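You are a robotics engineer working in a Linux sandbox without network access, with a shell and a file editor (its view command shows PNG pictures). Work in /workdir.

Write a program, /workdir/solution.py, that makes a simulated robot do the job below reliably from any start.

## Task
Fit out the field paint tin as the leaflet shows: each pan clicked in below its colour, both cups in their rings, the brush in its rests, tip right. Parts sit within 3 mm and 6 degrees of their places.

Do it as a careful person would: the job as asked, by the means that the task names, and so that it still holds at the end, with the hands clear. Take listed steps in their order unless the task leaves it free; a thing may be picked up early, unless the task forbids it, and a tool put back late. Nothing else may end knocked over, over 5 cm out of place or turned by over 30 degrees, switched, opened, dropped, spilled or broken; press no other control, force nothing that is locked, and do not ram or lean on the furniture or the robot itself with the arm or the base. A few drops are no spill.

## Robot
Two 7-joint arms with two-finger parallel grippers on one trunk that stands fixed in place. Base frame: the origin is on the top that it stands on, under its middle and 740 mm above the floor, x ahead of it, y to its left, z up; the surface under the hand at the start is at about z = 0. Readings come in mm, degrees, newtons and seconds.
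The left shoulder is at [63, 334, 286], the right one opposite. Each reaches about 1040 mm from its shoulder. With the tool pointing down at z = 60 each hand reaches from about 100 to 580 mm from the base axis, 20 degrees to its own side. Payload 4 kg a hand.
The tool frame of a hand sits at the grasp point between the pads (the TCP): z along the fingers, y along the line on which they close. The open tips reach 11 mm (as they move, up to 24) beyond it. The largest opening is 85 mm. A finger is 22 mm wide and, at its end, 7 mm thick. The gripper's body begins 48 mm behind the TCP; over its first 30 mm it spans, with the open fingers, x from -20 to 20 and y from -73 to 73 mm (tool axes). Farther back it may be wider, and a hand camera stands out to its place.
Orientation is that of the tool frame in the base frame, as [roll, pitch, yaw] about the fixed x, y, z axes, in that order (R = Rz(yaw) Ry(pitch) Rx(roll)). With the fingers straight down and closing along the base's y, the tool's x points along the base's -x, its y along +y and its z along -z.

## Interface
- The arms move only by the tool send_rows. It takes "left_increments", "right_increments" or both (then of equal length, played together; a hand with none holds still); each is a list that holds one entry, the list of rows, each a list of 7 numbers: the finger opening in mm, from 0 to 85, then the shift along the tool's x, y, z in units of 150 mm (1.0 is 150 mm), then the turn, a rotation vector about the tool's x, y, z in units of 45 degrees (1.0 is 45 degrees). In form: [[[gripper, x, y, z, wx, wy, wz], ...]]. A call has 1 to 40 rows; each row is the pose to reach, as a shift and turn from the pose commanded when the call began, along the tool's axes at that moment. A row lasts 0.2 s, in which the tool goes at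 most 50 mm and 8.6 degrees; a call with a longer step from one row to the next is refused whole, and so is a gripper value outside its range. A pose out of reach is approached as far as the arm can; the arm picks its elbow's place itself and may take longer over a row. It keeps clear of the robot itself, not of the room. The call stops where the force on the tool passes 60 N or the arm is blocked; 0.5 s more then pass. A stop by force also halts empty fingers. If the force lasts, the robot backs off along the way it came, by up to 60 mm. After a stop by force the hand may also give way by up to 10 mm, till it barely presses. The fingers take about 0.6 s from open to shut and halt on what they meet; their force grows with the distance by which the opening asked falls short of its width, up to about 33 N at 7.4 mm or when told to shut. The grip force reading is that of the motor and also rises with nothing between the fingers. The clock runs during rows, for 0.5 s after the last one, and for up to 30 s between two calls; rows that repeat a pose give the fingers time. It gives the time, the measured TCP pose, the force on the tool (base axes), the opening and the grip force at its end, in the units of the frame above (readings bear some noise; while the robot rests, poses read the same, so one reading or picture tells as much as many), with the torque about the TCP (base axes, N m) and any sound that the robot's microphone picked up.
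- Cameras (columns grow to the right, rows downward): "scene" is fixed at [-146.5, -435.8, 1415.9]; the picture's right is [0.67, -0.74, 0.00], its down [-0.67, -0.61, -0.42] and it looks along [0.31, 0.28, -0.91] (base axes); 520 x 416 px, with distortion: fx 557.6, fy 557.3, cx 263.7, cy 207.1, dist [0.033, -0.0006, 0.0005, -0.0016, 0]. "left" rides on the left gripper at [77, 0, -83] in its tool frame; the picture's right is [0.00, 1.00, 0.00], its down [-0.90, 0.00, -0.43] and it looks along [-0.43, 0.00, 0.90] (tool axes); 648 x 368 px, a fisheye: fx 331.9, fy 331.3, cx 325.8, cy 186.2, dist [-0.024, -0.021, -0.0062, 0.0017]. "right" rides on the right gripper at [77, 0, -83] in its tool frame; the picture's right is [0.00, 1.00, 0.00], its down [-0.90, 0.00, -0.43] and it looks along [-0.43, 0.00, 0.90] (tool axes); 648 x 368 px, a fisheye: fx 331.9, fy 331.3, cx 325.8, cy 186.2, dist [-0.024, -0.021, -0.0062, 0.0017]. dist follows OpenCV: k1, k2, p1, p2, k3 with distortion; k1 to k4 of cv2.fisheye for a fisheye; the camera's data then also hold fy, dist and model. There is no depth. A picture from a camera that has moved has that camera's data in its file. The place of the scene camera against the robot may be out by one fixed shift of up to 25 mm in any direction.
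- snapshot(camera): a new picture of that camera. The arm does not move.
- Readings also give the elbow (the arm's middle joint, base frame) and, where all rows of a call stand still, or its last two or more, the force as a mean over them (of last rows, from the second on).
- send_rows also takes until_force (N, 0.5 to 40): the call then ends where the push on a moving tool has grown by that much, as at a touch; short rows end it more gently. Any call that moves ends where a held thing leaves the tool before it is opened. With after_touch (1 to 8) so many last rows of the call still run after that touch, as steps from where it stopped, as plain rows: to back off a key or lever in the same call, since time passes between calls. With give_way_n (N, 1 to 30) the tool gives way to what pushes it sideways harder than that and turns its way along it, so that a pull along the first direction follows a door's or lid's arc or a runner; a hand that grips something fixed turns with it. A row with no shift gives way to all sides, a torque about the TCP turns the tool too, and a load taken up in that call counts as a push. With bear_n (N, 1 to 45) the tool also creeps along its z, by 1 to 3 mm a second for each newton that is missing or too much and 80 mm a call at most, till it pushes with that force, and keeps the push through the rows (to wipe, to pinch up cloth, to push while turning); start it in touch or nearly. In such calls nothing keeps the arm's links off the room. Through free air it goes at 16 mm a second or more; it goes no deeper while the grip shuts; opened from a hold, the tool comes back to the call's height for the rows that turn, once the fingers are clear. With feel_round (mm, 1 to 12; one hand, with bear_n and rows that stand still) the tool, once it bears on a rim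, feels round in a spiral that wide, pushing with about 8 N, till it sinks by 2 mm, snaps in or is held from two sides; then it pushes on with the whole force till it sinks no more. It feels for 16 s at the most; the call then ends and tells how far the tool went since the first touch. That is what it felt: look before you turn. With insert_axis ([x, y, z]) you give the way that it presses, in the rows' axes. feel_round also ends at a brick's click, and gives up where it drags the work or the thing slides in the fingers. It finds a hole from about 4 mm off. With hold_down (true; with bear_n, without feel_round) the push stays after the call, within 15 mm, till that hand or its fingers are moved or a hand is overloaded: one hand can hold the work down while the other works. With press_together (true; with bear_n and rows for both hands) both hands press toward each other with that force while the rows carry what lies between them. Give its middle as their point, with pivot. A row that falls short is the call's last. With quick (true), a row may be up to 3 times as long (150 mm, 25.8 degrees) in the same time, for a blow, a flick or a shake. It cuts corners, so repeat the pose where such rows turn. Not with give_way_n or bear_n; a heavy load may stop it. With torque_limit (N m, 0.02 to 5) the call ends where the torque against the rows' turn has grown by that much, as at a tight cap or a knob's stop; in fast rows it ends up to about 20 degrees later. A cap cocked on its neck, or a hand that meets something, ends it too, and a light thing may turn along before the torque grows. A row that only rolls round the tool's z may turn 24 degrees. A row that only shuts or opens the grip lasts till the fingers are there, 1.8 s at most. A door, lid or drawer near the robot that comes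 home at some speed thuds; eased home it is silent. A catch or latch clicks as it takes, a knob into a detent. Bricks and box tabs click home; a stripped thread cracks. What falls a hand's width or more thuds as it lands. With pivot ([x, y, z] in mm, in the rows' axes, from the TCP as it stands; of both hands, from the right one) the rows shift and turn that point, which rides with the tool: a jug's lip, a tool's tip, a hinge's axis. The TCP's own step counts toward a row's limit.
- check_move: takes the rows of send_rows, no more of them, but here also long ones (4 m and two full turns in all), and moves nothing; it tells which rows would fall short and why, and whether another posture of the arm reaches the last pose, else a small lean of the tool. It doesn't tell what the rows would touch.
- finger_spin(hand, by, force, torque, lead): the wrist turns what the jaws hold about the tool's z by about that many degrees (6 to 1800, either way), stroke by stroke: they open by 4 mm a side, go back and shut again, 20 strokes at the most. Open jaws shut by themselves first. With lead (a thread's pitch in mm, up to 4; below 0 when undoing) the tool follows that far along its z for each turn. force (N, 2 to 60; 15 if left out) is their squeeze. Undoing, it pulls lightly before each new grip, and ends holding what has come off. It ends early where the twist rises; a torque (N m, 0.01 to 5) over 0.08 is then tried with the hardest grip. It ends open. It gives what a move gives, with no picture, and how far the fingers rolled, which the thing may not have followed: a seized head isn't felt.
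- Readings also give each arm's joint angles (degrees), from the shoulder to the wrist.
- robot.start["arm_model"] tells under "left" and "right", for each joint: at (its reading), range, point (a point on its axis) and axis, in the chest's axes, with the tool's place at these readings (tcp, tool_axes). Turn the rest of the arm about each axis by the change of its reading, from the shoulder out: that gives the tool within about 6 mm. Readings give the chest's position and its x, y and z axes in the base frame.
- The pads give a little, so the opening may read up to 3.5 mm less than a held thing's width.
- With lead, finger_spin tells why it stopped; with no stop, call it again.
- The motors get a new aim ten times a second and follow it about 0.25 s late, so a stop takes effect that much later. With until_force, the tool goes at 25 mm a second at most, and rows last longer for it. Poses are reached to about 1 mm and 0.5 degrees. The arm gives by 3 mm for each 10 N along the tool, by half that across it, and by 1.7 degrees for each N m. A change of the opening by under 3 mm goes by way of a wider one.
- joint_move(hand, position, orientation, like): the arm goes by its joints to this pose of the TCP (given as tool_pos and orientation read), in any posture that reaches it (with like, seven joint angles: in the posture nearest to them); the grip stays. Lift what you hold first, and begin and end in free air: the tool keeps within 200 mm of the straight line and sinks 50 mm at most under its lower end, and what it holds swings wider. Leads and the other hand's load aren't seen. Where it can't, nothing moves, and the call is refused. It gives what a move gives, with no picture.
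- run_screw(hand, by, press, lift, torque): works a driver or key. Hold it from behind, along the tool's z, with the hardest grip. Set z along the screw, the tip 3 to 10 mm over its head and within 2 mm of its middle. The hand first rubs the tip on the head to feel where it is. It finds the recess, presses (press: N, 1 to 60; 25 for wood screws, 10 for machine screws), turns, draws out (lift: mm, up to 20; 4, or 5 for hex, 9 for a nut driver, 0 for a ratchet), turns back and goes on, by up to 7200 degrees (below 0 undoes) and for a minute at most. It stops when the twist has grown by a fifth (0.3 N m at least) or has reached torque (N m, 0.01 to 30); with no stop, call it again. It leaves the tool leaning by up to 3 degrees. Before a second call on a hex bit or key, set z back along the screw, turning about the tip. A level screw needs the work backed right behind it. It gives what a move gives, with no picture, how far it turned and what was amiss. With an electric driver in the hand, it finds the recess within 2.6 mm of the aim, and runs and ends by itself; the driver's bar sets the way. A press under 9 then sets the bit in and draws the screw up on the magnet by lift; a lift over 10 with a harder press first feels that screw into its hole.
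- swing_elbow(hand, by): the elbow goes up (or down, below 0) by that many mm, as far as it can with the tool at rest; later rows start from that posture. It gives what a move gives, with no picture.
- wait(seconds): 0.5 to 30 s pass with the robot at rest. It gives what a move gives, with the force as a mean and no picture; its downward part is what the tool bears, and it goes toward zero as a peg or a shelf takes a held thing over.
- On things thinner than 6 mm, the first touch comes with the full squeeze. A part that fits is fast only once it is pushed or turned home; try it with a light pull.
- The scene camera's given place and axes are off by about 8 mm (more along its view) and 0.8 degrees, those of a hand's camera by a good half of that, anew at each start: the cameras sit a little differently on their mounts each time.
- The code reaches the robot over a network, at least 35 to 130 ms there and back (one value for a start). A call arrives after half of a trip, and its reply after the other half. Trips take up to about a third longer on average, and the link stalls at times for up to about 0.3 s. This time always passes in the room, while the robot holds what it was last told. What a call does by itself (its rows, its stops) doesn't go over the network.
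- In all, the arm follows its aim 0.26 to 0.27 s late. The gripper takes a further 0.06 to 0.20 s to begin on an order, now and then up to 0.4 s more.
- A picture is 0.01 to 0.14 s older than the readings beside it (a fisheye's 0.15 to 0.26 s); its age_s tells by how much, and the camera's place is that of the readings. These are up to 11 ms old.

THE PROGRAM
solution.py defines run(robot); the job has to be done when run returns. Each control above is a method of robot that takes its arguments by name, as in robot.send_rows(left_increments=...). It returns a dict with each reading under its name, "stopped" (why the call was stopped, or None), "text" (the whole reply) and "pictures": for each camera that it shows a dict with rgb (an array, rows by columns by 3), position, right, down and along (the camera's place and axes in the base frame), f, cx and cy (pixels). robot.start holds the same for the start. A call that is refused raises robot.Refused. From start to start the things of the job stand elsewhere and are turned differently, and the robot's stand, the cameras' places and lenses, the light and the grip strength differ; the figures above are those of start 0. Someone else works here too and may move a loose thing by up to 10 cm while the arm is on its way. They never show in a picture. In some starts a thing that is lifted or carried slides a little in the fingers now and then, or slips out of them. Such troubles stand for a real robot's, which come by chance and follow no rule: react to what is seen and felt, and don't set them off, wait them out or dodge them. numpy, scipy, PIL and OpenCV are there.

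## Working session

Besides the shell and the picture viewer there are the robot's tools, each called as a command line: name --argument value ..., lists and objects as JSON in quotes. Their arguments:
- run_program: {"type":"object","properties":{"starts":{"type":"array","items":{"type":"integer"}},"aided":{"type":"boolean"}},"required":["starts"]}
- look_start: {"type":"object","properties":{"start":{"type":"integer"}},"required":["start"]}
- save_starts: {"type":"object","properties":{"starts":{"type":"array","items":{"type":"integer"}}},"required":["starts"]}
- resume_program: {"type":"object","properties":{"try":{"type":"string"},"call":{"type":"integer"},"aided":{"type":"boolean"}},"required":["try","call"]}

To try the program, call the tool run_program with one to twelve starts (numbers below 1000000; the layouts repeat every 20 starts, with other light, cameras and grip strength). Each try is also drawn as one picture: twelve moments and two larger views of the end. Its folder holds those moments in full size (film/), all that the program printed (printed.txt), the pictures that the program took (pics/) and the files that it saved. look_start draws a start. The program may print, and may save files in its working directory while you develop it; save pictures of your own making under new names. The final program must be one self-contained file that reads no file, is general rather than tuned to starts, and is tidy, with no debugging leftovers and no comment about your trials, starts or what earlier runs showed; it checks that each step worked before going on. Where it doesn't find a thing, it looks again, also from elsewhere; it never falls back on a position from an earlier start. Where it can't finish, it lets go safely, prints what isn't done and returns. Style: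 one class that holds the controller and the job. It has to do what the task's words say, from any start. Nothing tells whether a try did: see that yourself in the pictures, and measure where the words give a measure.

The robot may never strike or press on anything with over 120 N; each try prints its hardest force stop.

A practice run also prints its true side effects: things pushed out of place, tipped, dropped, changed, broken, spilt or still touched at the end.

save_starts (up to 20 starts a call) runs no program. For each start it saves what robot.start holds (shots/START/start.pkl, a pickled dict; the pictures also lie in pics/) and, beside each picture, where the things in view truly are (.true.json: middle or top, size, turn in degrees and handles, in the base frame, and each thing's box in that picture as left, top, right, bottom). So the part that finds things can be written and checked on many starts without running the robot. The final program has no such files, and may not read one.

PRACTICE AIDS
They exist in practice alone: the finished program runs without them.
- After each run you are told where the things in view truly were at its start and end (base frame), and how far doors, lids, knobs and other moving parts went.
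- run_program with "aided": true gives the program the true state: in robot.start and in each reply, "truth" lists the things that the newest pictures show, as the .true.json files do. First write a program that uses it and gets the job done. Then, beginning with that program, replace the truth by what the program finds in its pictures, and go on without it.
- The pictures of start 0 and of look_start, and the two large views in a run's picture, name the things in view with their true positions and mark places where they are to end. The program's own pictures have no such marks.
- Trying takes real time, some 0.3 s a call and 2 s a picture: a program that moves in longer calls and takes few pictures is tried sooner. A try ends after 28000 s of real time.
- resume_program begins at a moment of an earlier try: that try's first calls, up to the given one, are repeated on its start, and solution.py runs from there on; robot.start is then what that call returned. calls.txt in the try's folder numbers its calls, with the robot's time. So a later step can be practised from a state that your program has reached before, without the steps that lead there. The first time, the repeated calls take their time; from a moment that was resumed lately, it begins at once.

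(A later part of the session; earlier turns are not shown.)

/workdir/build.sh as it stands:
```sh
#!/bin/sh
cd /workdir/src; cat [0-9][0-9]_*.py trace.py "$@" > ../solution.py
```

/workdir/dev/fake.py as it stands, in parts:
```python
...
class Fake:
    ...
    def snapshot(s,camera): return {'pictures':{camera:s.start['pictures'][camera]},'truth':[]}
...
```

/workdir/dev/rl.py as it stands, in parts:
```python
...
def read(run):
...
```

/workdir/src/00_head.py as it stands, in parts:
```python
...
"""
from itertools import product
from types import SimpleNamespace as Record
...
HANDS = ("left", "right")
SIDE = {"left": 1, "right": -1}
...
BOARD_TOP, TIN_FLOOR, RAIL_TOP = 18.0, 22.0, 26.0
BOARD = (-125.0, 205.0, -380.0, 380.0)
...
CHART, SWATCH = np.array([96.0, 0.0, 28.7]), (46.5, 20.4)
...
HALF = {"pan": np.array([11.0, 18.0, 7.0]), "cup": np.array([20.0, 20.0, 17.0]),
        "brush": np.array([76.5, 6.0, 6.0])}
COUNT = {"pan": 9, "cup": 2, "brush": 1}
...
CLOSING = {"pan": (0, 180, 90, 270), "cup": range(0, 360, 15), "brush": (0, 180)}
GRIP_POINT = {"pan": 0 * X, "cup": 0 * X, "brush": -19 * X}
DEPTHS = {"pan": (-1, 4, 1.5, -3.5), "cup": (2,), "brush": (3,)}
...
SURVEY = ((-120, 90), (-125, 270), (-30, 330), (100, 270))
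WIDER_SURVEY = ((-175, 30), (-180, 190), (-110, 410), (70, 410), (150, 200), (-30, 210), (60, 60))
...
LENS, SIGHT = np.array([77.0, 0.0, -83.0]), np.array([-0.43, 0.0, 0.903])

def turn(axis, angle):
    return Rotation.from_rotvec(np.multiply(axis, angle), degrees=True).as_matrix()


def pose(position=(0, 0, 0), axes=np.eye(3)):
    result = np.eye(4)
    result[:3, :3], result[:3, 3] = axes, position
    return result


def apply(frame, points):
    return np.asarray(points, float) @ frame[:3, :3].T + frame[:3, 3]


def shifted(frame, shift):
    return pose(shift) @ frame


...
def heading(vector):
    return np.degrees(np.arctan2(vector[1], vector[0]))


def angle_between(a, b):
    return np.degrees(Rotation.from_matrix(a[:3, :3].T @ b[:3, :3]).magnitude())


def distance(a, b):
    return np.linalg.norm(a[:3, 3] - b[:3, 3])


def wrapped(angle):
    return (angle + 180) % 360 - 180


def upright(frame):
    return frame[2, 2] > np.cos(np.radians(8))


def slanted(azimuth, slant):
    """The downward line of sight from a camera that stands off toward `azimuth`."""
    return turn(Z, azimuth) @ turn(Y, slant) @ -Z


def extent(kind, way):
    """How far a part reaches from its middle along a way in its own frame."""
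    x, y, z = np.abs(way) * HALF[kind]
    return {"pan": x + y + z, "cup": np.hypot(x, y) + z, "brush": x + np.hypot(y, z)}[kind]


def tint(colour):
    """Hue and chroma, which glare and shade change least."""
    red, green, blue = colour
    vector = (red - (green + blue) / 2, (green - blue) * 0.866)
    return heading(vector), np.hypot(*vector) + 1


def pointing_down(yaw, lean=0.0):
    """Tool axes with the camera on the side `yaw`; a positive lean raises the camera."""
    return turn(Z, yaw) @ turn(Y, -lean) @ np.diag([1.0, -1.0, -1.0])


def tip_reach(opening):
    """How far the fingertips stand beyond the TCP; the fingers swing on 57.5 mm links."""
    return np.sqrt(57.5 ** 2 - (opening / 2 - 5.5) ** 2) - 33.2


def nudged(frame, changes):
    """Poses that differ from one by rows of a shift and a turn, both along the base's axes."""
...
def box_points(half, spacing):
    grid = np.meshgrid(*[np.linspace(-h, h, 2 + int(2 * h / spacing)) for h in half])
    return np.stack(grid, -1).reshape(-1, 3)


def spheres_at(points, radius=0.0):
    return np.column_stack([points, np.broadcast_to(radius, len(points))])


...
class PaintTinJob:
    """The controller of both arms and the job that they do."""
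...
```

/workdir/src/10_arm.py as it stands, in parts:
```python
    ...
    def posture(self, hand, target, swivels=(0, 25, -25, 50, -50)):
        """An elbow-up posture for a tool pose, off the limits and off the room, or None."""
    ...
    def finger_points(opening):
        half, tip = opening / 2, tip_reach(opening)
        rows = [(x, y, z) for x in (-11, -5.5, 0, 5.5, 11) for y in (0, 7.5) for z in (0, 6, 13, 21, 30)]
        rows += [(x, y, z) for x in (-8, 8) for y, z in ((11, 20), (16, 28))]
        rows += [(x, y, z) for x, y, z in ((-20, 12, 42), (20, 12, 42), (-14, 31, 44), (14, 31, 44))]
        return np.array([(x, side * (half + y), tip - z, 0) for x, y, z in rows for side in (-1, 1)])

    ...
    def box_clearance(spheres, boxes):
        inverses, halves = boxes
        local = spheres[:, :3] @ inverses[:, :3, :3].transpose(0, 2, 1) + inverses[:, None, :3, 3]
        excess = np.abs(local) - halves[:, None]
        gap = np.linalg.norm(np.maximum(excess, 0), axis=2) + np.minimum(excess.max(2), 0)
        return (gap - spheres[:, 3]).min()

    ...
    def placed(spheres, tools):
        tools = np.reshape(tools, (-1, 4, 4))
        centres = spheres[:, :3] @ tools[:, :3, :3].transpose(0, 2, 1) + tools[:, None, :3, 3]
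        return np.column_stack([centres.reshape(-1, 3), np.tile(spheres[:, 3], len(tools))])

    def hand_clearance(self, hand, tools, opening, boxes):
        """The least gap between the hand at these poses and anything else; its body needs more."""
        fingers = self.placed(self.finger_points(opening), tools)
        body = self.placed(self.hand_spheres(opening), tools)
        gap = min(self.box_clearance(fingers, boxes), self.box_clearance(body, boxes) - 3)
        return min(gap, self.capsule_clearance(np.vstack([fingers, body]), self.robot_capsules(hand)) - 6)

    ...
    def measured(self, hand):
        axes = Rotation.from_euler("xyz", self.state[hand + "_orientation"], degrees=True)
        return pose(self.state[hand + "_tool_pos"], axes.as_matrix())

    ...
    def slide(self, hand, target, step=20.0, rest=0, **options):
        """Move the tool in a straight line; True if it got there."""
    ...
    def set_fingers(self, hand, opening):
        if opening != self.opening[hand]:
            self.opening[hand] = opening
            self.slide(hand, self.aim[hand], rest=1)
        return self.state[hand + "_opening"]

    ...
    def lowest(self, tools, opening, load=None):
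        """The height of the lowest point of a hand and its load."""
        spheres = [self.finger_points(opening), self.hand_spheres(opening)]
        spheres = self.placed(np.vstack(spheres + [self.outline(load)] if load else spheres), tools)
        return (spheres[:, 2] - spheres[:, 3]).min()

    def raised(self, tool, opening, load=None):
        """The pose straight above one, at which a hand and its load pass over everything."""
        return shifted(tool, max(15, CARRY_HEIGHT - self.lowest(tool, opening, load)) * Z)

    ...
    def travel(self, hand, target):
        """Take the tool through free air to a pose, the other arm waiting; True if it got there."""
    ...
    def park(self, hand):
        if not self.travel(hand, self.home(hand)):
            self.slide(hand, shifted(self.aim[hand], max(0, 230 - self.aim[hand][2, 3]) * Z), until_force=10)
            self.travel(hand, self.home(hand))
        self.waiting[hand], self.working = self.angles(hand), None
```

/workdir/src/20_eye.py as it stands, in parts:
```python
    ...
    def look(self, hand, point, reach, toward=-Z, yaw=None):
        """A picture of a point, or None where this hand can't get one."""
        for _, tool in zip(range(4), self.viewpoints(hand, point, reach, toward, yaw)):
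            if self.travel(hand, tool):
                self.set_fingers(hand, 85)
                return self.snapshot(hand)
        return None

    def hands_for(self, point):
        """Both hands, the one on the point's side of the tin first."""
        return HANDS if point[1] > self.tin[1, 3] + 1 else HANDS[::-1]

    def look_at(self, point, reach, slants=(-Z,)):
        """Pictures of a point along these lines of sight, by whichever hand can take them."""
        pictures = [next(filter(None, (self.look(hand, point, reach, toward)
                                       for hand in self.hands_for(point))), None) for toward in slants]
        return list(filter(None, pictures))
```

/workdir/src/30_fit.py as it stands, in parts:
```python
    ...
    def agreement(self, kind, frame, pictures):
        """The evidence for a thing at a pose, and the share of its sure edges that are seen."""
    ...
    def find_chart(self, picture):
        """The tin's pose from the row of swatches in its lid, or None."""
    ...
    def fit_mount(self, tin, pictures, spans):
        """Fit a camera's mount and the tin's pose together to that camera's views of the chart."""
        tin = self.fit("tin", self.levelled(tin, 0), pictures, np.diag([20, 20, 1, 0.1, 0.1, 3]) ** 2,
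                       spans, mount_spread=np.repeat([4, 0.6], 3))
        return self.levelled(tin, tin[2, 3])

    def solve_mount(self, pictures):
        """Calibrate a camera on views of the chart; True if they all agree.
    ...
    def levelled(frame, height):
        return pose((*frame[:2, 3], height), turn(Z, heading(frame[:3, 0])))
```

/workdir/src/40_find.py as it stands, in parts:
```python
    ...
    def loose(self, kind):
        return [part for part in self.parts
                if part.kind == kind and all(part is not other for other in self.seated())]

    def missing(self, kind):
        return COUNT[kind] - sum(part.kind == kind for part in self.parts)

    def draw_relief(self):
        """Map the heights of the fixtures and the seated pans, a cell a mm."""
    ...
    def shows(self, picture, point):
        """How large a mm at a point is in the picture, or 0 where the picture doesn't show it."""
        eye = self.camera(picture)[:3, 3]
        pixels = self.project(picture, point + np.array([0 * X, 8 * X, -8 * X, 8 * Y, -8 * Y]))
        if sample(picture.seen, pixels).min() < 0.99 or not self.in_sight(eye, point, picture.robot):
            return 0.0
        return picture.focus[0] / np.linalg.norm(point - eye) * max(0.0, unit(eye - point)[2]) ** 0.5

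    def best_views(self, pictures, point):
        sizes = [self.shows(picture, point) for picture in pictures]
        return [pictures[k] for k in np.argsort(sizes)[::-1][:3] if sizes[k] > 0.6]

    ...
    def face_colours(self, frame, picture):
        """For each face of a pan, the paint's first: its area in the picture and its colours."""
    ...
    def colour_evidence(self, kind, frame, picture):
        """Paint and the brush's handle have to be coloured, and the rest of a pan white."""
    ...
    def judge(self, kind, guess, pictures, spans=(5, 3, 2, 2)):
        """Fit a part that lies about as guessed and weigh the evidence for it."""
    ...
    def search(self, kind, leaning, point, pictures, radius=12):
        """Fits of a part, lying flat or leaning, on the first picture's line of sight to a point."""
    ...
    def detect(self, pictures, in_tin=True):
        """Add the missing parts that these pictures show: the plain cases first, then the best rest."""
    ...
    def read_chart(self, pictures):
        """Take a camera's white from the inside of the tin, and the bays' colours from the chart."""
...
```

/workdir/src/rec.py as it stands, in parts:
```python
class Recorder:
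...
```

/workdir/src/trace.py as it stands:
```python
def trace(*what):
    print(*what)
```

```bash
cd /workdir; cat > src/50_know.py <<'E'

    # ------------------------------------------------------------------ keeping track

    def first_sight(self):
        """Find the tin roughly: in the first pictures, else from high over the table."""
        for hand in HANDS[::-1]:
            if self.tin is None and hand in self.state["pictures"]:
                self.tin = self.find_chart(self.picture(hand, self.state["pictures"][hand]))
        for x, y in product((280, 380, 200), (-130, 60, -320)):
            hand = "left" if y > 0 else "right"
            if self.tin is None and self.travel(hand, pose((x, y, 290), pointing_down(0, 15))):
                self.tin = self.find_chart(self.snapshot(hand))
        if self.tin is None:
            raise GivingUp("the tin was not found")
        self.tin = self.levelled(self.tin @ pose(CHART), CHART[2]) @ pose(-CHART)

    def calibrate(self, hand):
        """Learn how a hand's camera sits from views of the chart, and return these views."""
        for farther in (0, 25, 50):
            pictures = []
            for yaw, lean, reach in ((0, 25, 250), (0, 0, 170), (45, 50, 175), (90, 0, 160)):
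                yaw *= -SIDE[hand]
                pictures.append(self.look(hand, apply(self.tin, CHART), reach + farther,
                                          pointing_down(yaw, lean) @ SIGHT, yaw))
            pictures = list(filter(None, pictures))
            if len(pictures) > 2 and self.solve_mount(pictures):
                self.read_chart(pictures)
                return list(map(self.prepare, pictures))
        raise GivingUp(f"the {hand} camera doesn't show the chart as it should")

    def survey(self, hand, points):
        return [picture for x, y in points
                for picture in self.look_at(apply(self.tin, (x, SIDE[hand] * y, 15)), 240)]

    def get_ready(self):
        """Find the tin, calibrate both cameras and find the parts."""
        self.first_sight()
        for hand in HANDS[::-1]:
            self.park(hand)
        surveyed, tins = [], []
        for hand in HANDS[::-1]:
            pictures = self.calibrate(hand)
            surveyed += self.survey(hand, SURVEY)
            own = [picture for picture in surveyed if picture.hand == hand]
            tins.append(self.fit_mount(self.tin, pictures + own, (4, 3, 2, 2)))
            trace("tin", hand, tins[-1][:3, 3].round(2), round(heading(tins[-1][:3, 0]), 2), self.mount[hand].round(2))
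        middle = np.mean(tins, 0)
        self.tin = self.levelled(middle, middle[2, 3])
        self.detect(surveyed, in_tin=False)

    def forget(self, part):
        self.parts = [other for other in self.parts if other is not part]
        self.last_seen = part.pose[:3, 3].copy()
        for place in self.places:
            if place.part is part:
                place.part = None
                self.draw_relief()

    def confirm(self, part, picture):
        """Refit a part in a new picture. If it has gone, look for it in that picture instead."""
        pictures = [picture] + ([] if part.flat else part.pictures[:2])
        seen = self.judge(part.kind, part.pose, pictures, (8, 5, 3, 2, 2))
        evidence, share = self.agreement(part.kind, seen.pose, [picture])
        evidence += self.colour_evidence(part.kind, seen.pose, picture)
        trace("confirm", part.kind, (seen.pose - part.pose)[:3, 3].round(1), round(angle_between(seen.pose, part.pose), 1), round(evidence, 1), round(share, 2))
        if share > 0.7 and evidence > 2:
            part.pose, part.pictures = seen.pose, pictures
            return True
        self.forget(part)
        self.detect([picture], in_tin=False)
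        return False

    def examine(self, part):
        """Settle how a part lies, from close views of both its sides."""
        point, azimuth = part.pose[:3, 3], heading(part.pose[:3, 2])
        pictures = self.look_at(point, 150, [slanted(azimuth + way, 32) for way in (0, 180)])
        pictures = self.best_views(pictures, point) or pictures
        self.forget(part)
        fits = [fit for leaning in (False, True) if pictures
                for fit in self.search(part.kind, leaning, point, pictures, radius=6)]
        best = max(filter(self.plausible, fits), key=lambda fit: fit.evidence, default=None)
        trace("examine", [(f.pose[:3, 3].round().tolist(), f.pose[2, :3].round(1).tolist(), round(f.evidence), round(f.share, 2)) for f in sorted(fits, key=lambda fit: -fit.evidence)[:4]])
        if best:
            best.examined = True
            self.parts.append(best)
        else:
            self.detect(pictures)

    def review(self, pictures):
        """Forget the loose parts that aren't where these pictures should show them; find the missing."""
        for part in [part for kind in COUNT for part in self.loose(kind)]:
            views = [view for view in pictures if self.shows(view, part.pose[:3, 3]) > 1.1]
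            if views and self.judge(part.kind, part.pose, views).share < 0.6:
                trace("gone", part.kind, part.pose[:3, 3].round())
                self.forget(part)
        self.detect(pictures)

    def hunt(self, kind):
        """Look for a missing part: where one was last seen, then all over, then farther out."""
        before = self.missing(kind)
        if self.last_seen is not None:
            point, self.last_seen = np.append(self.last_seen[:2], 25), None
            self.review(self.look_at(point, 200, [slanted(azimuth, 22) for azimuth in (0, 120, 240)]))
        for points in (SURVEY, WIDER_SURVEY):
            for hand in HANDS:
                if self.missing(kind) >= before:
                    self.review(self.survey(hand, points))
        return self.missing(kind) < before

    def paint_costs(self, part, bays):
        """How unlike a pan's paint is to each bay's swatch; paint that doesn't face up counts less."""
        area, colours = max((self.face_colours(part.pose, picture)[0] for picture in part.pictures),
                            key=lambda face: face[0], default=(0, None))
        if area < 100:
            return np.zeros(len(bays))
        hue, chroma = tint(np.median(colours, 0))
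        hues, chromas = np.array([bay.swatch for bay in bays]).T
        costs = (wrapped(hue - hues) / 7) ** 2 + (np.log(chroma / chromas / 0.8) / 0.3) ** 2
        return np.minimum(costs, 60) * (1 if part.pose[2, 2] > 0.6 else 0.25)

    def part_for(self, place):
        """The known loose part that belongs in a place: a pan by its colour, else the nearest."""
        parts = self.loose(place.kind)
        empty = [other for other in self.places if other.kind == place.kind and not other.part]
        if not parts:
            return None
        if place.kind == "pan":
            costs = [self.paint_costs(part, empty) for part in parts]
        else:
            costs = [[np.sum((apply(self.tin, other.point) - part.pose[:3, 3]) ** 2) for other in empty]
                     for part in parts]
        return next((parts[row] for row, column in zip(*linear_sum_assignment(costs))
                     if empty[column] is place), None)
E
cat > src/60_plan.py <<'E'

    # ------------------------------------------------------------------ planning grips

    def approach(self, tool, opening):
        """The way in to a gripping pose: from carrying height down, then along the fingers."""
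        near = tool @ pose(-26 * Z)
        return self.raised(near, opening), near, tool

    def can_work(self, hand, tool, openings, boxes, margin):
        """Whether a hand can come in to a pose, move its fingers between two openings, and rise."""
        hover, near, _ = self.approach(tool, openings[0])
        way = [hover, near, (near + tool) / 2, shifted(tool, 12 * Z), shifted(tool, 30 * Z)]
        return self.hand_clearance(hand, way, openings[0], boxes) > margin \
            and all(self.hand_clearance(hand, tool, opening, boxes) > margin for opening in openings) \
            and all(self.posture(hand, stop) is not None for stop in (tool, hover))

    @staticmethod
    def awkwardness(hand, axes):
        """A cost for leaning the tool and for turning it from the hand's easy yaw."""
        lean = np.degrees(np.arccos(np.clip(-axes[2, 2], -1, 1)))
        yaw = heading(np.cross(axes[:, 1], -Z))
        return 0.25 * lean + abs(wrapped(yaw + 60 * SIDE[hand])) / 10

    def grip_options(self, hand, part, axes, boxes, direct):
        """Grips (cost, grip, opening, margin) with these tool axes in the part's frame."""
        width, options = 2 * extent(part.kind, axes[:, 1]), []
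        depths = DEPTHS[part.kind][:1 if direct else None]
        offsets = (0, 4, -4, 8, -8) if part.kind == "pan" and not direct else (0,)
        for depth, offset in product(depths, offsets):
            tool = pose(GRIP_POINT[part.kind] + axes @ (offset, 0, depth - tip_reach(width)), axes)
            gaps = [self.box_clearance(self.placed(self.finger_points(width + spare), part.pose @ tool), boxes)
                    for spare in (0, 14, 7)]
            for spare, gap in ((14, min(gaps[:2])), (7, min(gaps[0], gaps[2]))):
                if gap > 1:
                    cost = abs(offset) - 2 * depth + 14 - spare + 15 * max(0, 3.5 - gap)
                    options.append(Record(cost=cost, hand=hand, part=part, grip=np.linalg.inv(tool), width=width,
                                          opening=width + spare, margin=min(gap, 3) - 0.5, direct=direct))
        return sorted(options, key=lambda option: option.cost)

    def direct_plans(self, hand, part, place, boxes):
        """Grips from straight above with which an upright part can be seated, fingers fore and aft."""
        for closing in CLOSING[part.kind][:2 if part.kind == "pan" else None]:
            axes = pointing_down(closing)
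            for plan, yaw in product(self.grip_options(hand, part, axes, boxes, True)[:1], (90, -90)):
                target = pose(place.point, pointing_down(yaw) @ axes.T)
                if part.kind != "brush" or target[1, 0] < 0:
                    cost = self.awkwardness(hand, part.pose[:3, :3] @ axes) + self.awkwardness(hand, pointing_down(yaw))
                    yield Record(**{**vars(plan), "cost": plan.cost + cost, "target": target})

    def staged_plans(self, hand, part, boxes):
        """Grips with which a part can be set down on the board, as near to upright as may be."""
        for closing, angle in product(CLOSING[part.kind], range(-180, 180, 15)):
            axes = pointing_down(closing, angle)
            world = part.pose[:3, :3] @ axes
            if world[2, 2] > -0.4 or abs(world[2, 1]) > (0.15 if part.kind == "cup" else 0.7) \
                    or part.kind == "brush" and abs(angle) > 30 \
                    or self.posture(hand, pose(part.pose[:3, 3] - 20 * world[:, 2], world)) is None:
                continue
            options, sideways = self.grip_options(hand, part, axes, boxes, False), np.cross(axes[:, 1], Z)
            for up, turns in ((Z, 0), (sideways, 1), (-sideways, 1), (-Z, 2)):
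                if up @ axes[:, 2] > -0.4 or turns and part.kind == "brush":
                    continue
                height = extent(part.kind, up)
                stance = pose(height * Z, np.array([np.cross(axes[:, 1], up), axes[:, 1], up]))
                cost = 100 * turns + 2 * height + self.awkwardness(hand, world) \
                    + 0.25 * np.degrees(np.arccos(min(1, -up @ axes[:, 2])))
                fitting = (option for option in options
                           if self.lowest(stance @ np.linalg.inv(option.grip), option.width) > 2.5)
                for plan in islice(fitting, 2):
                    yield Record(**{**vars(plan), "cost": plan.cost + cost, "stance": stance})

    def free_spots(self, hand, part):
        """Roomy spots on the board, those handiest for a hand first."""
        x, y = np.mgrid[BOARD[0] + 25:BOARD[1] - 24:20, BOARD[2] + 30:BOARD[3] - 29:20].reshape(2, -1)
        points = apply(self.tin, np.column_stack([x, y, np.full(len(x), BOARD_TOP)]))
        inverses, halves = self.boxes(part)
        others = inverses[2:], halves[2:]
        rooms = np.array([self.box_clearance(spheres_at([point + 8 * Z]), others) for point in points])
        reaches = np.linalg.norm((points - self.arms[hand].shoulder)[:, :2], axis=1)
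        costs = np.abs(reaches - 360) / 6 + np.linalg.norm(points - part.pose[:3, 3], axis=1) / 20 \
            - np.minimum(rooms, 65) + 30 * (y * SIDE[hand] < 0)
        spots = []
        for k in np.argsort(costs):
            if rooms[k] > 32 and all(np.linalg.norm(points[k] - spot) > 45 for spot in spots):
                spots.append(points[k])
        return spots[:8]

    def staging(self, plan, spots, boxes):
        """A pose on the board in which a plan's grip can set its part down, or None."""
        release = (plan.width + 10, plan.width)
        for spot in spots:
            targets = [pose(spot, turn(Z, yaw)) @ plan.stance for yaw in range(0, 360, 30)]
            for target in sorted(targets, key=lambda target: self.awkwardness(
                    plan.hand, target[:3, :3] @ plan.grip[:3, :3].T)):
                outline = spheres_at(apply(target, box_points(HALF[plan.part.kind], 8)) + 4 * Z)
                if self.box_clearance(outline, boxes) > 0 \
                        and self.can_work(plan.hand, target @ np.linalg.inv(plan.grip), release, boxes, 2):
                    return target
        return None

    def plan(self, part, place, failed):
        """How to take a part to its place, or first to a better stance; not as in the failed tries."""
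        boxes, spots = self.boxes(part), {}
        for direct in (True, False)[0 if upright(part.pose) else 1:]:
            plans = []
            for cost, hand in zip((0, 25), self.hands_for(part.pose[:3, 3])):
                found = self.direct_plans(hand, part, place, boxes) if direct else self.staged_plans(hand, part, boxes)
                plans += [(cost + plan.cost, plan) for plan in found]
            for _, plan in sorted(plans, key=lambda entry: entry[0]):
                hand, tool = plan.hand, part.pose @ np.linalg.inv(plan.grip)
                if any(hand == other and distance(tool, tried) < 6 and angle_between(tool, tried) < 10
                       for other, tried in failed) \
                        or not self.can_work(hand, tool, (plan.opening, plan.width), boxes, plan.margin):
                    continue
                if direct:
                    seated = self.tin @ plan.target @ np.linalg.inv(plan.grip)
                    if self.can_work(hand, seated, (plan.width + 8, plan.width), boxes, 1):
                        return plan
                else:
                    spots[hand] = spots.get(hand) or self.free_spots(hand, part)
                    plan.target = self.staging(plan, spots[hand], boxes)
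                    if plan.target is not None:
                        return plan
        return None
E
cat > src/70_job.py <<'E'

    # ------------------------------------------------------------------ handling parts

    def holding(self, hand):
        """Whether a hand still has its load. One that has slipped out is missing from here on."""
        load = self.held[hand]
        if load and self.state[hand + "_opening"] < 5:
            print(f"A {load.part.kind} slipped out of the {hand} hand.")
            load.part.pose = self.measured(hand) @ load.grip
            self.forget(load.part)
            self.held[hand] = None
            self.slide(hand, self.raised(self.aim[hand], 0), until_force=10)
        return self.held[hand] is not None

    def let_go(self, hand, opening):
        """Ease off, open the fingers and withdraw along them."""
        if np.linalg.norm(self.state[hand + "_force"]) > 3:
            self.slide(hand, pose(self.measured(hand)[:3, 3], self.aim[hand][:3, :3]))
        load, self.held[hand] = self.held[hand], None
        if load:
            load.part.pose = self.measured(hand) @ load.grip
        self.set_fingers(hand, opening)
        hover, near, _ = self.approach(self.aim[hand], opening)
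        if not upright(np.diag([1, 1, -1, 1]) @ hover):
            self.slide(hand, near, step=10)
        self.slide(hand, hover, step=12)

    def pick(self, plan, place):
        """Check on a part from above, grip it and lift it; True if the hand has it."""
        hand, part = plan.hand, plan.part
        self.set_fingers(hand, plan.opening)
        if not self.travel(hand, self.approach(part.pose @ np.linalg.inv(plan.grip), plan.opening)[0]):
            return False
        if not self.confirm(part, self.snapshot(hand)) or plan.direct and self.part_for(place) is not part:
            return False
        tool = part.pose @ np.linalg.inv(plan.grip)
        if not self.can_work(hand, tool, (plan.opening, plan.width), self.boxes(part), plan.margin - 1.5):
            return False
        if all(self.slide(hand, stop, step=5, until_force=8) for stop in self.approach(tool, plan.opening)[1:]) \
                and abs(self.set_fingers(hand, 0) - plan.width + 1) < 3.5:
            grip = np.linalg.inv(self.measured(hand)) @ part.pose
            self.held[hand] = Record(part=part, grip=pose(grip[:3, 3] * (1, 0, 1), plan.grip[:3, :3]))
            lifted = self.slide(hand, self.raised(self.aim[hand], plan.width, self.held[hand]), step=5, until_force=15)
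            if not self.holding(hand) or lifted:
                return self.holding(hand)
        trace("pick failed", self.state["stopped"], self.state[hand + "_opening"])
        self.let_go(hand, plan.opening)
        self.forget(part)
        self.review([self.snapshot(hand)])
        return False

    def carry(self, hand, target):
        """Carry the load to over a pose; True if it is there and still held."""
        load = self.held[hand]
        over = self.raised(target @ np.linalg.inv(load.grip), self.state[hand + "_opening"], load)
        arrived = self.travel(hand, over)
        return self.holding(hand) and arrived

    def set_down(self, plan, target):
        """Set the load down on the board; where there is no way to that pose, right below the hand."""
        hand = plan.hand
        arrived = target is not None and self.carry(hand, target)
        if not self.holding(hand):
            return
        load = self.held[hand]
        if arrived:
            goal = target @ np.linalg.inv(load.grip)
        else:
            goal = shifted(self.aim[hand], -self.lowest(self.aim[hand], plan.width, load) * Z)
        if self.slide(hand, shifted(goal, 8 * Z), step=5, until_force=5):
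            self.slide(hand, shifted(goal, -1.5 * Z), step=1.5, until_force=4)
        if self.holding(hand):
            part = load.part
            self.let_go(hand, plan.width + 10)
            if arrived:
                part.pose, part.flat, part.examined = target, True, True
            part.pictures = []
            self.confirm(part, self.snapshot(hand))

    def measure_grip(self, hand, picture):
        """Find how the load sits in the fingers, in which it may have slid; True if it is seen."""
        load, tool = self.held[hand], picture.tool
        kind, axes = load.part.kind, np.kron(np.eye(2), tool[:3, :3])
        spread = axes @ np.diag((3, 0.3, 2, 0.5, 8, 0.7)) ** 2 @ axes.T
        best = (0, None)
        for shift, sink, angle in product((0, -6, 6), (0, 5), (0, -20, 20)):
            guess = tool @ pose((shift, 0, sink)) @ nudged(load.grip, (0, 0, 0, 0, angle, 0))[0]
            frame = self.fit(kind, guess, [picture], spread, (10, 6, 4, 3, 2, 2))
            share = self.agreement(kind, frame, [picture])[1]
            best = max(best, (share, frame), key=lambda entry: entry[0])
            if share > 0.85:
                break
        if best[1] is not None: trace("grip", round(best[0], 2), ((np.linalg.inv(tool) @ best[1]) - load.grip)[:3, 3].round(2), Rotation.from_matrix(tool[:3, :3].T @ best[1][:3, :3] @ load.grip[:3, :3].T).as_rotvec(degrees=True).round(1))
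        if best[0] > 0.6:
            load.grip = np.linalg.inv(tool) @ best[1]
        return best[0] > 0.6

    def track_tin(self, picture):
        """The tin's pose as a picture shows it: it may shift a little between its cleats."""
        tin = self.fit("tin", self.tin, [picture], np.diag((1, 1, 0.05, 0.02, 0.02, 0.2)) ** 2)
        evidence, share = self.agreement("tin", tin, [picture])
        trace("tin", (tin - self.tin)[:3, 3].round(2), round(angle_between(tin, self.tin), 2), round(evidence, 1), round(share, 2))
        return tin if share > 0.7 and evidence > 10 else self.tin

    def press_in(self, hand, place, target):
        """Lower the load into its place and press it home; True if it sits there."""
        load = self.held[hand]
        goal = target @ np.linalg.inv(load.grip)
        depth = place.rim - place.point[2] + HALF[place.kind][2]

        def home():
            height = (self.measured(hand) @ load.grip - target)[2, 3]
            trace("press", place.name, round(height, 2), (self.measured(hand) - goal)[:2, 3].round(2), self.state[hand + "_force"], self.state["stopped"], "snap" in self.state["text"], [line for line in self.state["text"].split("\n") if not line.startswith(("left", "right", "chest", "time", "stopped"))])
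            return self.holding(hand) and (height < 1.5 or height < 3 and "snap" in self.state["text"])

        if not self.slide(hand, shifted(goal, (depth + 3) * Z), step=5, until_force=6):
            return False
        self.slide(hand, shifted(goal, -3.5 * Z), step=1.5, rest=1, until_force=16)
        if home() or not self.holding(hand):
            return self.holding(hand)
        self.slide(hand, pose(self.measured(hand)[:3, 3], goal[:3, :3]))
        self.slide(hand, self.aim[hand], rest=1, bear_n=12, feel_round=3)
        return home()

    def seat(self, plan, place):
        """Take the load to its place and seat it. If that fails, it is set down on the board."""
        hand, load = plan.hand, self.held[plan.hand]
        for _ in range(2):
            if not self.carry(hand, self.tin @ plan.target):
                break
            picture = self.snapshot(hand)
            if not self.holding(hand) or not self.measure_grip(hand, picture):
                break
            target = self.track_tin(picture) @ plan.target
            if not self.can_work(hand, target @ np.linalg.inv(load.grip), (plan.width + 8, plan.width),
                                 self.boxes(load.part), 0.5):
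                break
            if self.press_in(hand, place, target):
                self.let_go(hand, plan.width + 8)
                place.part, load.part.pose = load.part, target
                self.draw_relief()
                return
            if not self.holding(hand):
                break
            self.slide(hand, self.raised(self.aim[hand], plan.width, load), step=5)
        if self.holding(hand):
            load.grip, plan.stance = plan.grip, pose(HALF[place.kind][2] * Z)
            self.set_down(plan, self.staging(plan, self.free_spots(hand, load.part), self.boxes(load.part)))

    # ------------------------------------------------------------------ the job

    def fill(self, place):
        """Get the right part into a place, turning it up and looking for it again as needed."""
        failed, hunts = [], 0
        for _ in range(16):
            if place.part:
                return
            part = self.part_for(place)
            if part is None:
                hunts += 1
                if hunts > 5 or not self.hunt(place.kind):
                    return
            elif not part.examined and not (part.flat and upright(part.pose) and part.share > 0.8):
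                self.examine(part)
            else:
                plan = self.plan(part, place, failed)
                if plan is None:
                    trace("no plan", place.name, part.pose.round(2))
                    if part.examined:
                        return
                    self.examine(part)
                    continue
                tool = part.pose @ np.linalg.inv(plan.grip)
                trace("plan", place.name, self.state["time_s"], plan.hand, plan.direct, part.pose[:3, 3].round(1), part.pose[2, :3].round(2), "tool z", tool[:3, 2].round(2), "cost", round(plan.cost), plan.opening, plan.target[:3, 3].round(), plan.target[2, :3].round(1))
                if not self.pick(plan, place):
                    failed.append((plan.hand, tool))
                elif plan.direct:
                    self.seat(plan, place)
                else:
                    self.set_down(plan, plan.target)

    def inspect(self):
        """Look the tin over, and give up those places in which the part doesn't sit as it should."""
        pictures = self.look_at(apply(self.tin, 10 * X + 30 * Z), 215, [slanted(0, 25), slanted(180, 20)])
        for place in self.places:
            if place.part and len(pictures) == 2:
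                part = place.part
                frame = self.fit(part.kind, part.pose, pictures, np.diag((3, 3, 3, 4, 4, 4)) ** 2)
                share = self.agreement(part.kind, frame, pictures)[1]
                trace("inspect", place.name, (frame - part.pose)[:3, 3].round(1), round(angle_between(frame, part.pose), 1), round(share, 2))

    def run(self):
        try:
            self.get_ready()
            for place in self.places:
                self.fill(place)
            self.inspect()
        except (GivingUp, self.robot.Refused) as reason:
            print(f"Stopped: {reason}.")
        if self.working:
            self.park(self.working)
        undone = [place.name for place in self.places if not place.part]
        print("Not in place: " + ", ".join(undone) + "." if undone else "The tin is fitted out.")
E
cat > src/run_rec.py <<'E'


def run(robot):
    np.set_printoptions(suppress=True, linewidth=200, legacy="1.25")
    PaintTinJob(Recorder(robot)).run()
E
python3 - <<'E'
s=open('/workdir/src/00_head.py').read()
s=s.replace("from itertools import product","from itertools import islice, product")
s=s.replace('''def turn(axis, angle):''','''class GivingUp(Exception):
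    """The job can't go on."""


def turn(axis, angle):''',1)
open('/workdir/src/00_head.py','w').write(s)
E
cat > dev/t_plan.py <<'E'
"""plans for all layouts from true poses (awkward ones from fitted poses or guessed), no physics"""
from ev import *
from fake import Fake
import time
m=load(); L=pickle.load(open('/workdir/dev/layouts.pkl','rb'))
names='yellow orange red pink purple blue teal green brown'.split()
def true_pose(t,flip):
    c=np.array(t['centre'],float); k=t['tilt']
    if 'brush' in t['name']: return m.pose(c)
    if k<3: return m.pose(c,m.turn(m.Z,t['yaw']))
    if k>177: return m.pose(c,m.turn(m.Z,t['yaw'])@m.turn(m.X,180))
    if abs(k-90)<3: return m.pose(c,m.turn(m.Z,SIDEYAW.get((l,t['name'].split()[0]),t['yaw']))@m.turn(m.Y,90))
    return m.pose(c,m.turn(m.Z,LEAN[l])@m.turn(m.X,k))
SIDEYAW={(7,'orange'):136,(7,'red'):179,(7,'teal'):-170,(8,'red'):152,(14,'teal'):-178}
LEAN={14:-91,4:-90,6:-90}
for l in map(int,sys.argv[1:]):
    f=Fake(m,l); j=m.PaintTinJob(f); T=L[l]
    j.tin=m.pose(T['field paint tin']['centre'][:2]+[0])
    for h in ('right','left'): j.park(h)
    P={n:m.Record(kind='pan' if ' pan' in n else 'cup' if 'cup' in n else 'brush',pose=true_pose(t,0)) for n,t in T.items() if ' pan' in n or 'cup' in n or 'brush' in n}
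    j.parts=list(P.values()); print('== layout',l)
    for k,place in enumerate(j.places):
        part=P[names[k]+' paint pan'] if k<9 else j.part_for(place)
        for step in range(6):
            t0=time.time(); plan=j.plan(part,place,[]); dt=time.time()-t0
            if plan is None: print('  NO PLAN',place.name,part.pose[:3,3],part.pose[2,:3]); break
            tool=part.pose@np.linalg.inv(plan.grip); h=plan.hand
            j.set_fingers(h,plan.opening); ok=j.travel(h,j.approach(tool,plan.opening)[0]); c0=f.calls
            j.slide(h,tool); j.set_fingers(h,plan.width); j.held[h]=m.Record(part=part,grip=plan.grip); j.slide(h,j.raised(tool,plan.width,j.held[h]))
            target=j.tin@plan.target if plan.direct else plan.target; c0=f.calls
            ok2=j.carry(h,target); legs=f.calls-c0; goal=target@np.linalg.inv(plan.grip); j.slide(h,goal); j.state[h+'_force']=[0,0,0]; j.let_go(h,plan.width+8)
            if not(plan.direct and ok and ok2 and step==0 and h==j.hands_for(tool[:3,3])[0] and plan.cost<30 and legs==1):
                print('  ',place.name,h,plan.direct,ok,ok2,'legs',legs,'cost %d'%plan.cost,'%.1fs'%dt,tool[:3,3].round(),'lean %d %d'%tuple(np.degrees(np.arccos(-np.clip([tool[2,2],goal[2,2]],-1,1)))),'w',plan.width,plan.opening,'m %.1f'%plan.margin,'->',target[:3,3].round(),target[2,:3].round(1))
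            if plan.direct: place.part=part; j.draw_relief(); break
    print('   time',round(j.state['time_s']))
E
./build.sh; (timeout 560 python3 dev/t_plan.py 0 2 4 6 8 10 12 14 16 18 > /tmp/a.txt 2>&1 &) ; timeout 560 python3 dev/t_plan.py 1 3 5 7 9 11 13 15 17 19 > /tmp/b.txt 2>&1; sleep 10; cat /tmp/a.txt /tmp/b.txt
```

```text
== layout 0
   pan 2 right False True True legs 2 cost 40 0.6s [ 151. -399.   31.] lean 29 29 w 22.000000000000007 36.00000000000001 m 2.5 -> [ 445. -480.   25.] [0. 0. 1.]
   pan 2 right True True True legs 2 cost 17 0.0s [ 445. -480.   49.] lean 0 0 w 36.0 50.0 m 2.5 -> [321. -52.  29.] [0. 0. 1.]
   pan 3 left False True True legs 1 cost 26 0.9s [275. 274.  31.] lean 15 15 w 22.000000000000007 36.00000000000001 m 2.5 -> [305. 200.  25.] [0. 0. 1.]
   pan 3 left True True True legs 1 cost 14 0.0s [305. 200.  49.] lean 0 0 w 36.0 50.0 m 2.5 -> [321. -78.  29.] [0. 0. 1.]
   brush right True True True legs 2 cost 9 0.0s [ 330. -355.   51.] lean 0 0 w 12.00000000000002 26.00000000000002 m 2.5 -> [ 271. -142.   29.] [0. 0. 1.]
   time 273
== layout 2
no route right [200. 205.  90.] False
no route right [271.  24.  93.] False
   pan 1 right True False False legs 0 cost 7 0.0s [200. 205.  49.] lean 0 0 w 36.0 50.0 m 2.5 -> [271.  24.  29.] [0. 0. 1.]
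   pan 2 right False True True legs 2 cost 42 0.9s [ 187. -341.   49.] lean 29 29 w 22.000000000000007 36.00000000000001 m 2.5 -> [ 395. -430.   25.] [0. 0. 1.]
   pan 2 right True True True legs 3 cost 17 0.0s [ 395. -430.   49.] lean 0 0 w 36.0 50.0 m 2.5 -> [271.  -2.  29.] [0. 0. 1.]
   pan 3 left False True True legs 2 cost 34 1.0s [150. 255.  49.] lean 29 29 w 22.000000000000007 36.00000000000001 m 2.5 -> [415. 270.  25.] [0. 0. 1.]
   pan 3 left True True True legs 1 cost 11 0.0s [415. 270.  49.] lean 0 0 w 36.0 50.0 m 2.5 -> [271. -28.  29.] [0. 0. 1.]
   pan 7 left False True True legs 4 cost 157 1.4s [112. 136.  30.] lean 29 60 w 36.0 50.0 m 2.5 -> [395. 250.  29.] [-1.  0.  0.]
no route left [377. 200.  86.] True
   pan 7 left False True False legs 0 cost 59 0.7s [403. 264.  50.] lean 30 59 w 36.0 50.0 m 2.5 -> [395. 210.  25.] [0. 0. 1.]
   pan 7 left True True True legs 1 cost 14 0.0s [395. 210.  49.] lean 0 0 w 36.0 50.0 m 2.5 -> [ 271. -132.   29.] [0. 0. 1.]
   pan 8 right False True True legs 1 cost 26 0.9s [ 260. -382.   47.] lean 15 15 w 36.0 50.0 m 2.5 -> [ 355. -430.   25.] [0. 0. 1.]
   pan 8 right True True True legs 1 cost 5 0.0s [ 355. -430.   49.] lean 0 0 w 36.0 50.0 m 2.5 -> [ 271. -158.   29.] [0. 0. 1.]
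   right cup right False True True legs 1 cost 30 1.6s [ 410. -350.   55.] lean 0 0 w 40.0 54.0 m 2.5 -> [ 395. -390.   35.] [0. 0. 1.]
   right cup right False True True legs 1 cost 30 1.9s [ 395. -390.   55.] lean 0 0 w 40.0 54.0 m 2.5 -> [ 395. -430.   35.] [0. 0. 1.]
   right cup right False True True legs 1 cost 30 1.7s [ 395. -430.   55.] lean 0 0 w 40.0 54.0 m 2.5 -> [ 395. -430.   35.] [0. 0. 1.]
   right cup right False True True legs 1 cost 30 1.7s [ 395. -430.   55.] lean 0 0 w 40.0 54.0 m 2.5 -> [ 395. -430.   35.] [0. 0. 1.]
   right cup right False True True legs 1 cost 30 1.7s [ 395. -430.   55.] lean 0 0 w 40.0 54.0 m 2.5 -> [ 395. -430.   35.] [0. 0. 1.]
   right cup right False True True legs 1 cost 30 1.7s [ 395. -430.   55.] lean 0 0 w 40.0 54.0 m 2.5 -> [ 395. -430.   35.] [0. 0. 1.]
  NO PLAN brush [ 299. -305.   30.] [0. 0. 1.]
   time 367
== layout 4
   pan 2 right False True True legs 1 cost 26 0.8s [ 190. -506.   48.] lean 15 15 w 22.000000000000007 36.00000000000001 m 2.5 -> [ 225. -480.   25.] [0. 0. 1.]
   pan 2 right False True True legs 1 cost 22 0.9s [ 224. -482.   48.] lean 14 15 w 22.000000000000007 36.00000000000001 m 2.5 -> [ 225. -480.   25.] [0. 0. 1.]
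   pan 2 right False True True legs 1 cost 22 0.9s [ 224. -482.   48.] lean 14 15 w 22.000000000000007 36.00000000000001 m 2.5 -> [ 225. -480.   25.] [0. 0. 1.]
   pan 2 right False True True legs 1 cost 22 0.9s [ 224. -482.   48.] lean 14 15 w 22.000000000000007 36.00000000000001 m 2.5 -> [ 225. -480.   25.] [0. 0. 1.]
   pan 2 right False True True legs 1 cost 22 0.9s [ 224. -482.   48.] lean 14 15 w 22.000000000000007 36.00000000000001 m 2.5 -> [ 225. -480.   25.] [0. 0. 1.]
   pan 2 right False True True legs 1 cost 22 0.9s [ 224. -482.   48.] lean 14 15 w 22.000000000000007 36.00000000000001 m 2.5 -> [ 225. -480.   25.] [0. 0. 1.]
   pan 3 left False True True legs 1 cost 23 1.1s [215. 238.  47.] lean 15 15 w 36.0 50.0 m 2.5 -> [305. 200.  25.] [0. 0. 1.]
   pan 3 left True True True legs 1 cost 5 0.0s [305. 200.  49.] lean 0 0 w 36.0 50.0 m 2.5 -> [321. -78.  29.] [0. 0. 1.]
no route left [139. 104.  86.] False
   pan 7 left False False True legs 2 cost 37 1.1s [157. 104.  34.] lean 43 15 w 22.000000000000007 36.00000000000001 m 2.5 -> [205.  60.  25.] [0. 0. 1.]
   pan 7 left True True True legs 1 cost 8 0.0s [205.  60.  49.] lean 0 0 w 36.0 50.0 m 2.5 -> [ 321. -182.   29.] [0. 0. 1.]
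   brush right True True True legs 2 cost 9 0.0s [ 330. -355.   51.] lean 0 0 w 12.00000000000002 26.00000000000002 m 2.5 -> [ 271. -142.   29.] [0. 0. 1.]
   time 330
== layout 6
   pan 2 right False True True legs 1 cost 26 0.7s [ 196. -447.   47.] lean 15 15 w 36.0 50.0 m 2.5 -> [ 285. -490.   25.] [0. 0. 1.]
   pan 2 right True True True legs 1 cost 5 0.0s [ 285. -490.   49.] lean 0 0 w 36.0 50.0 m 2.5 -> [ 321. -102.   29.] [0. 0. 1.]
   pan 8 right False True True legs 2 cost 48 0.5s [ 262. -568.   46.] lean 5 45 w 22.000000000000007 36.00000000000001 m 2.5 -> [ 365. -530.   25.] [0. 0. 1.]
   pan 8 right True True True legs 1 cost 8 0.0s [ 365. -530.   49.] lean 0 0 w 36.0 50.0 m 2.5 -> [ 321. -258.   29.] [0. 0. 1.]
   pan 9 right True True True legs 1 cost 7 0.1s [242.  43.  49.] lean 0 0 w 36.0 50.0 m 2.5 -> [ 321. -284.   29.] [0. 0. 1.]
   brush right True True True legs 2 cost 9 0.0s [ 330. -405.   51.] lean 0 0 w 12.00000000000002 26.00000000000002 m 2.5 -> [ 271. -192.   29.] [0. 0. 1.]
   time 261
== layout 8
   pan 2 right False True True legs 2 cost 36 1.0s [ 191. -291.   49.] lean 29 29 w 22.000000000000007 36.00000000000001 m 2.5 -> [ 445. -380.   25.] [0. 0. 1.]
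   pan 2 right True True True legs 2 cost 17 0.0s [ 445. -380.   49.] lean 0 0 w 36.0 50.0 m 2.5 -> [321.  48.  29.] [0. 0. 1.]
   pan 3 left False True True legs 1 cost 140 0.3s [180. 371.  31.] lean 29 29 w 36.0 50.0 m 2.5 -> [305. 320.  29.] [-1.  0.  0.]
   pan 3 left False True True legs 1 cost 114 0.5s [305. 320.  48.] lean 0 0 w 36.0 50.0 m 2.5 -> [305. 320.  29.] [-1.  0.  0.]
   pan 3 left False True True legs 1 cost 114 0.5s [305. 320.  48.] lean 0 0 w 36.0 50.0 m 2.5 -> [305. 320.  29.] [-1.  0.  0.]
   pan 3 left False True True legs 1 cost 114 0.5s [305. 320.  48.] lean 0 0 w 36.0 50.0 m 2.5 -> [305. 320.  29.] [-1.  0.  0.]
   pan 3 left False True True legs 1 cost 114 0.5s [305. 320.  48.] lean 0 0 w 36.0 50.0 m 2.5 -> [305. 320.  29.] [-1.  0.  0.]
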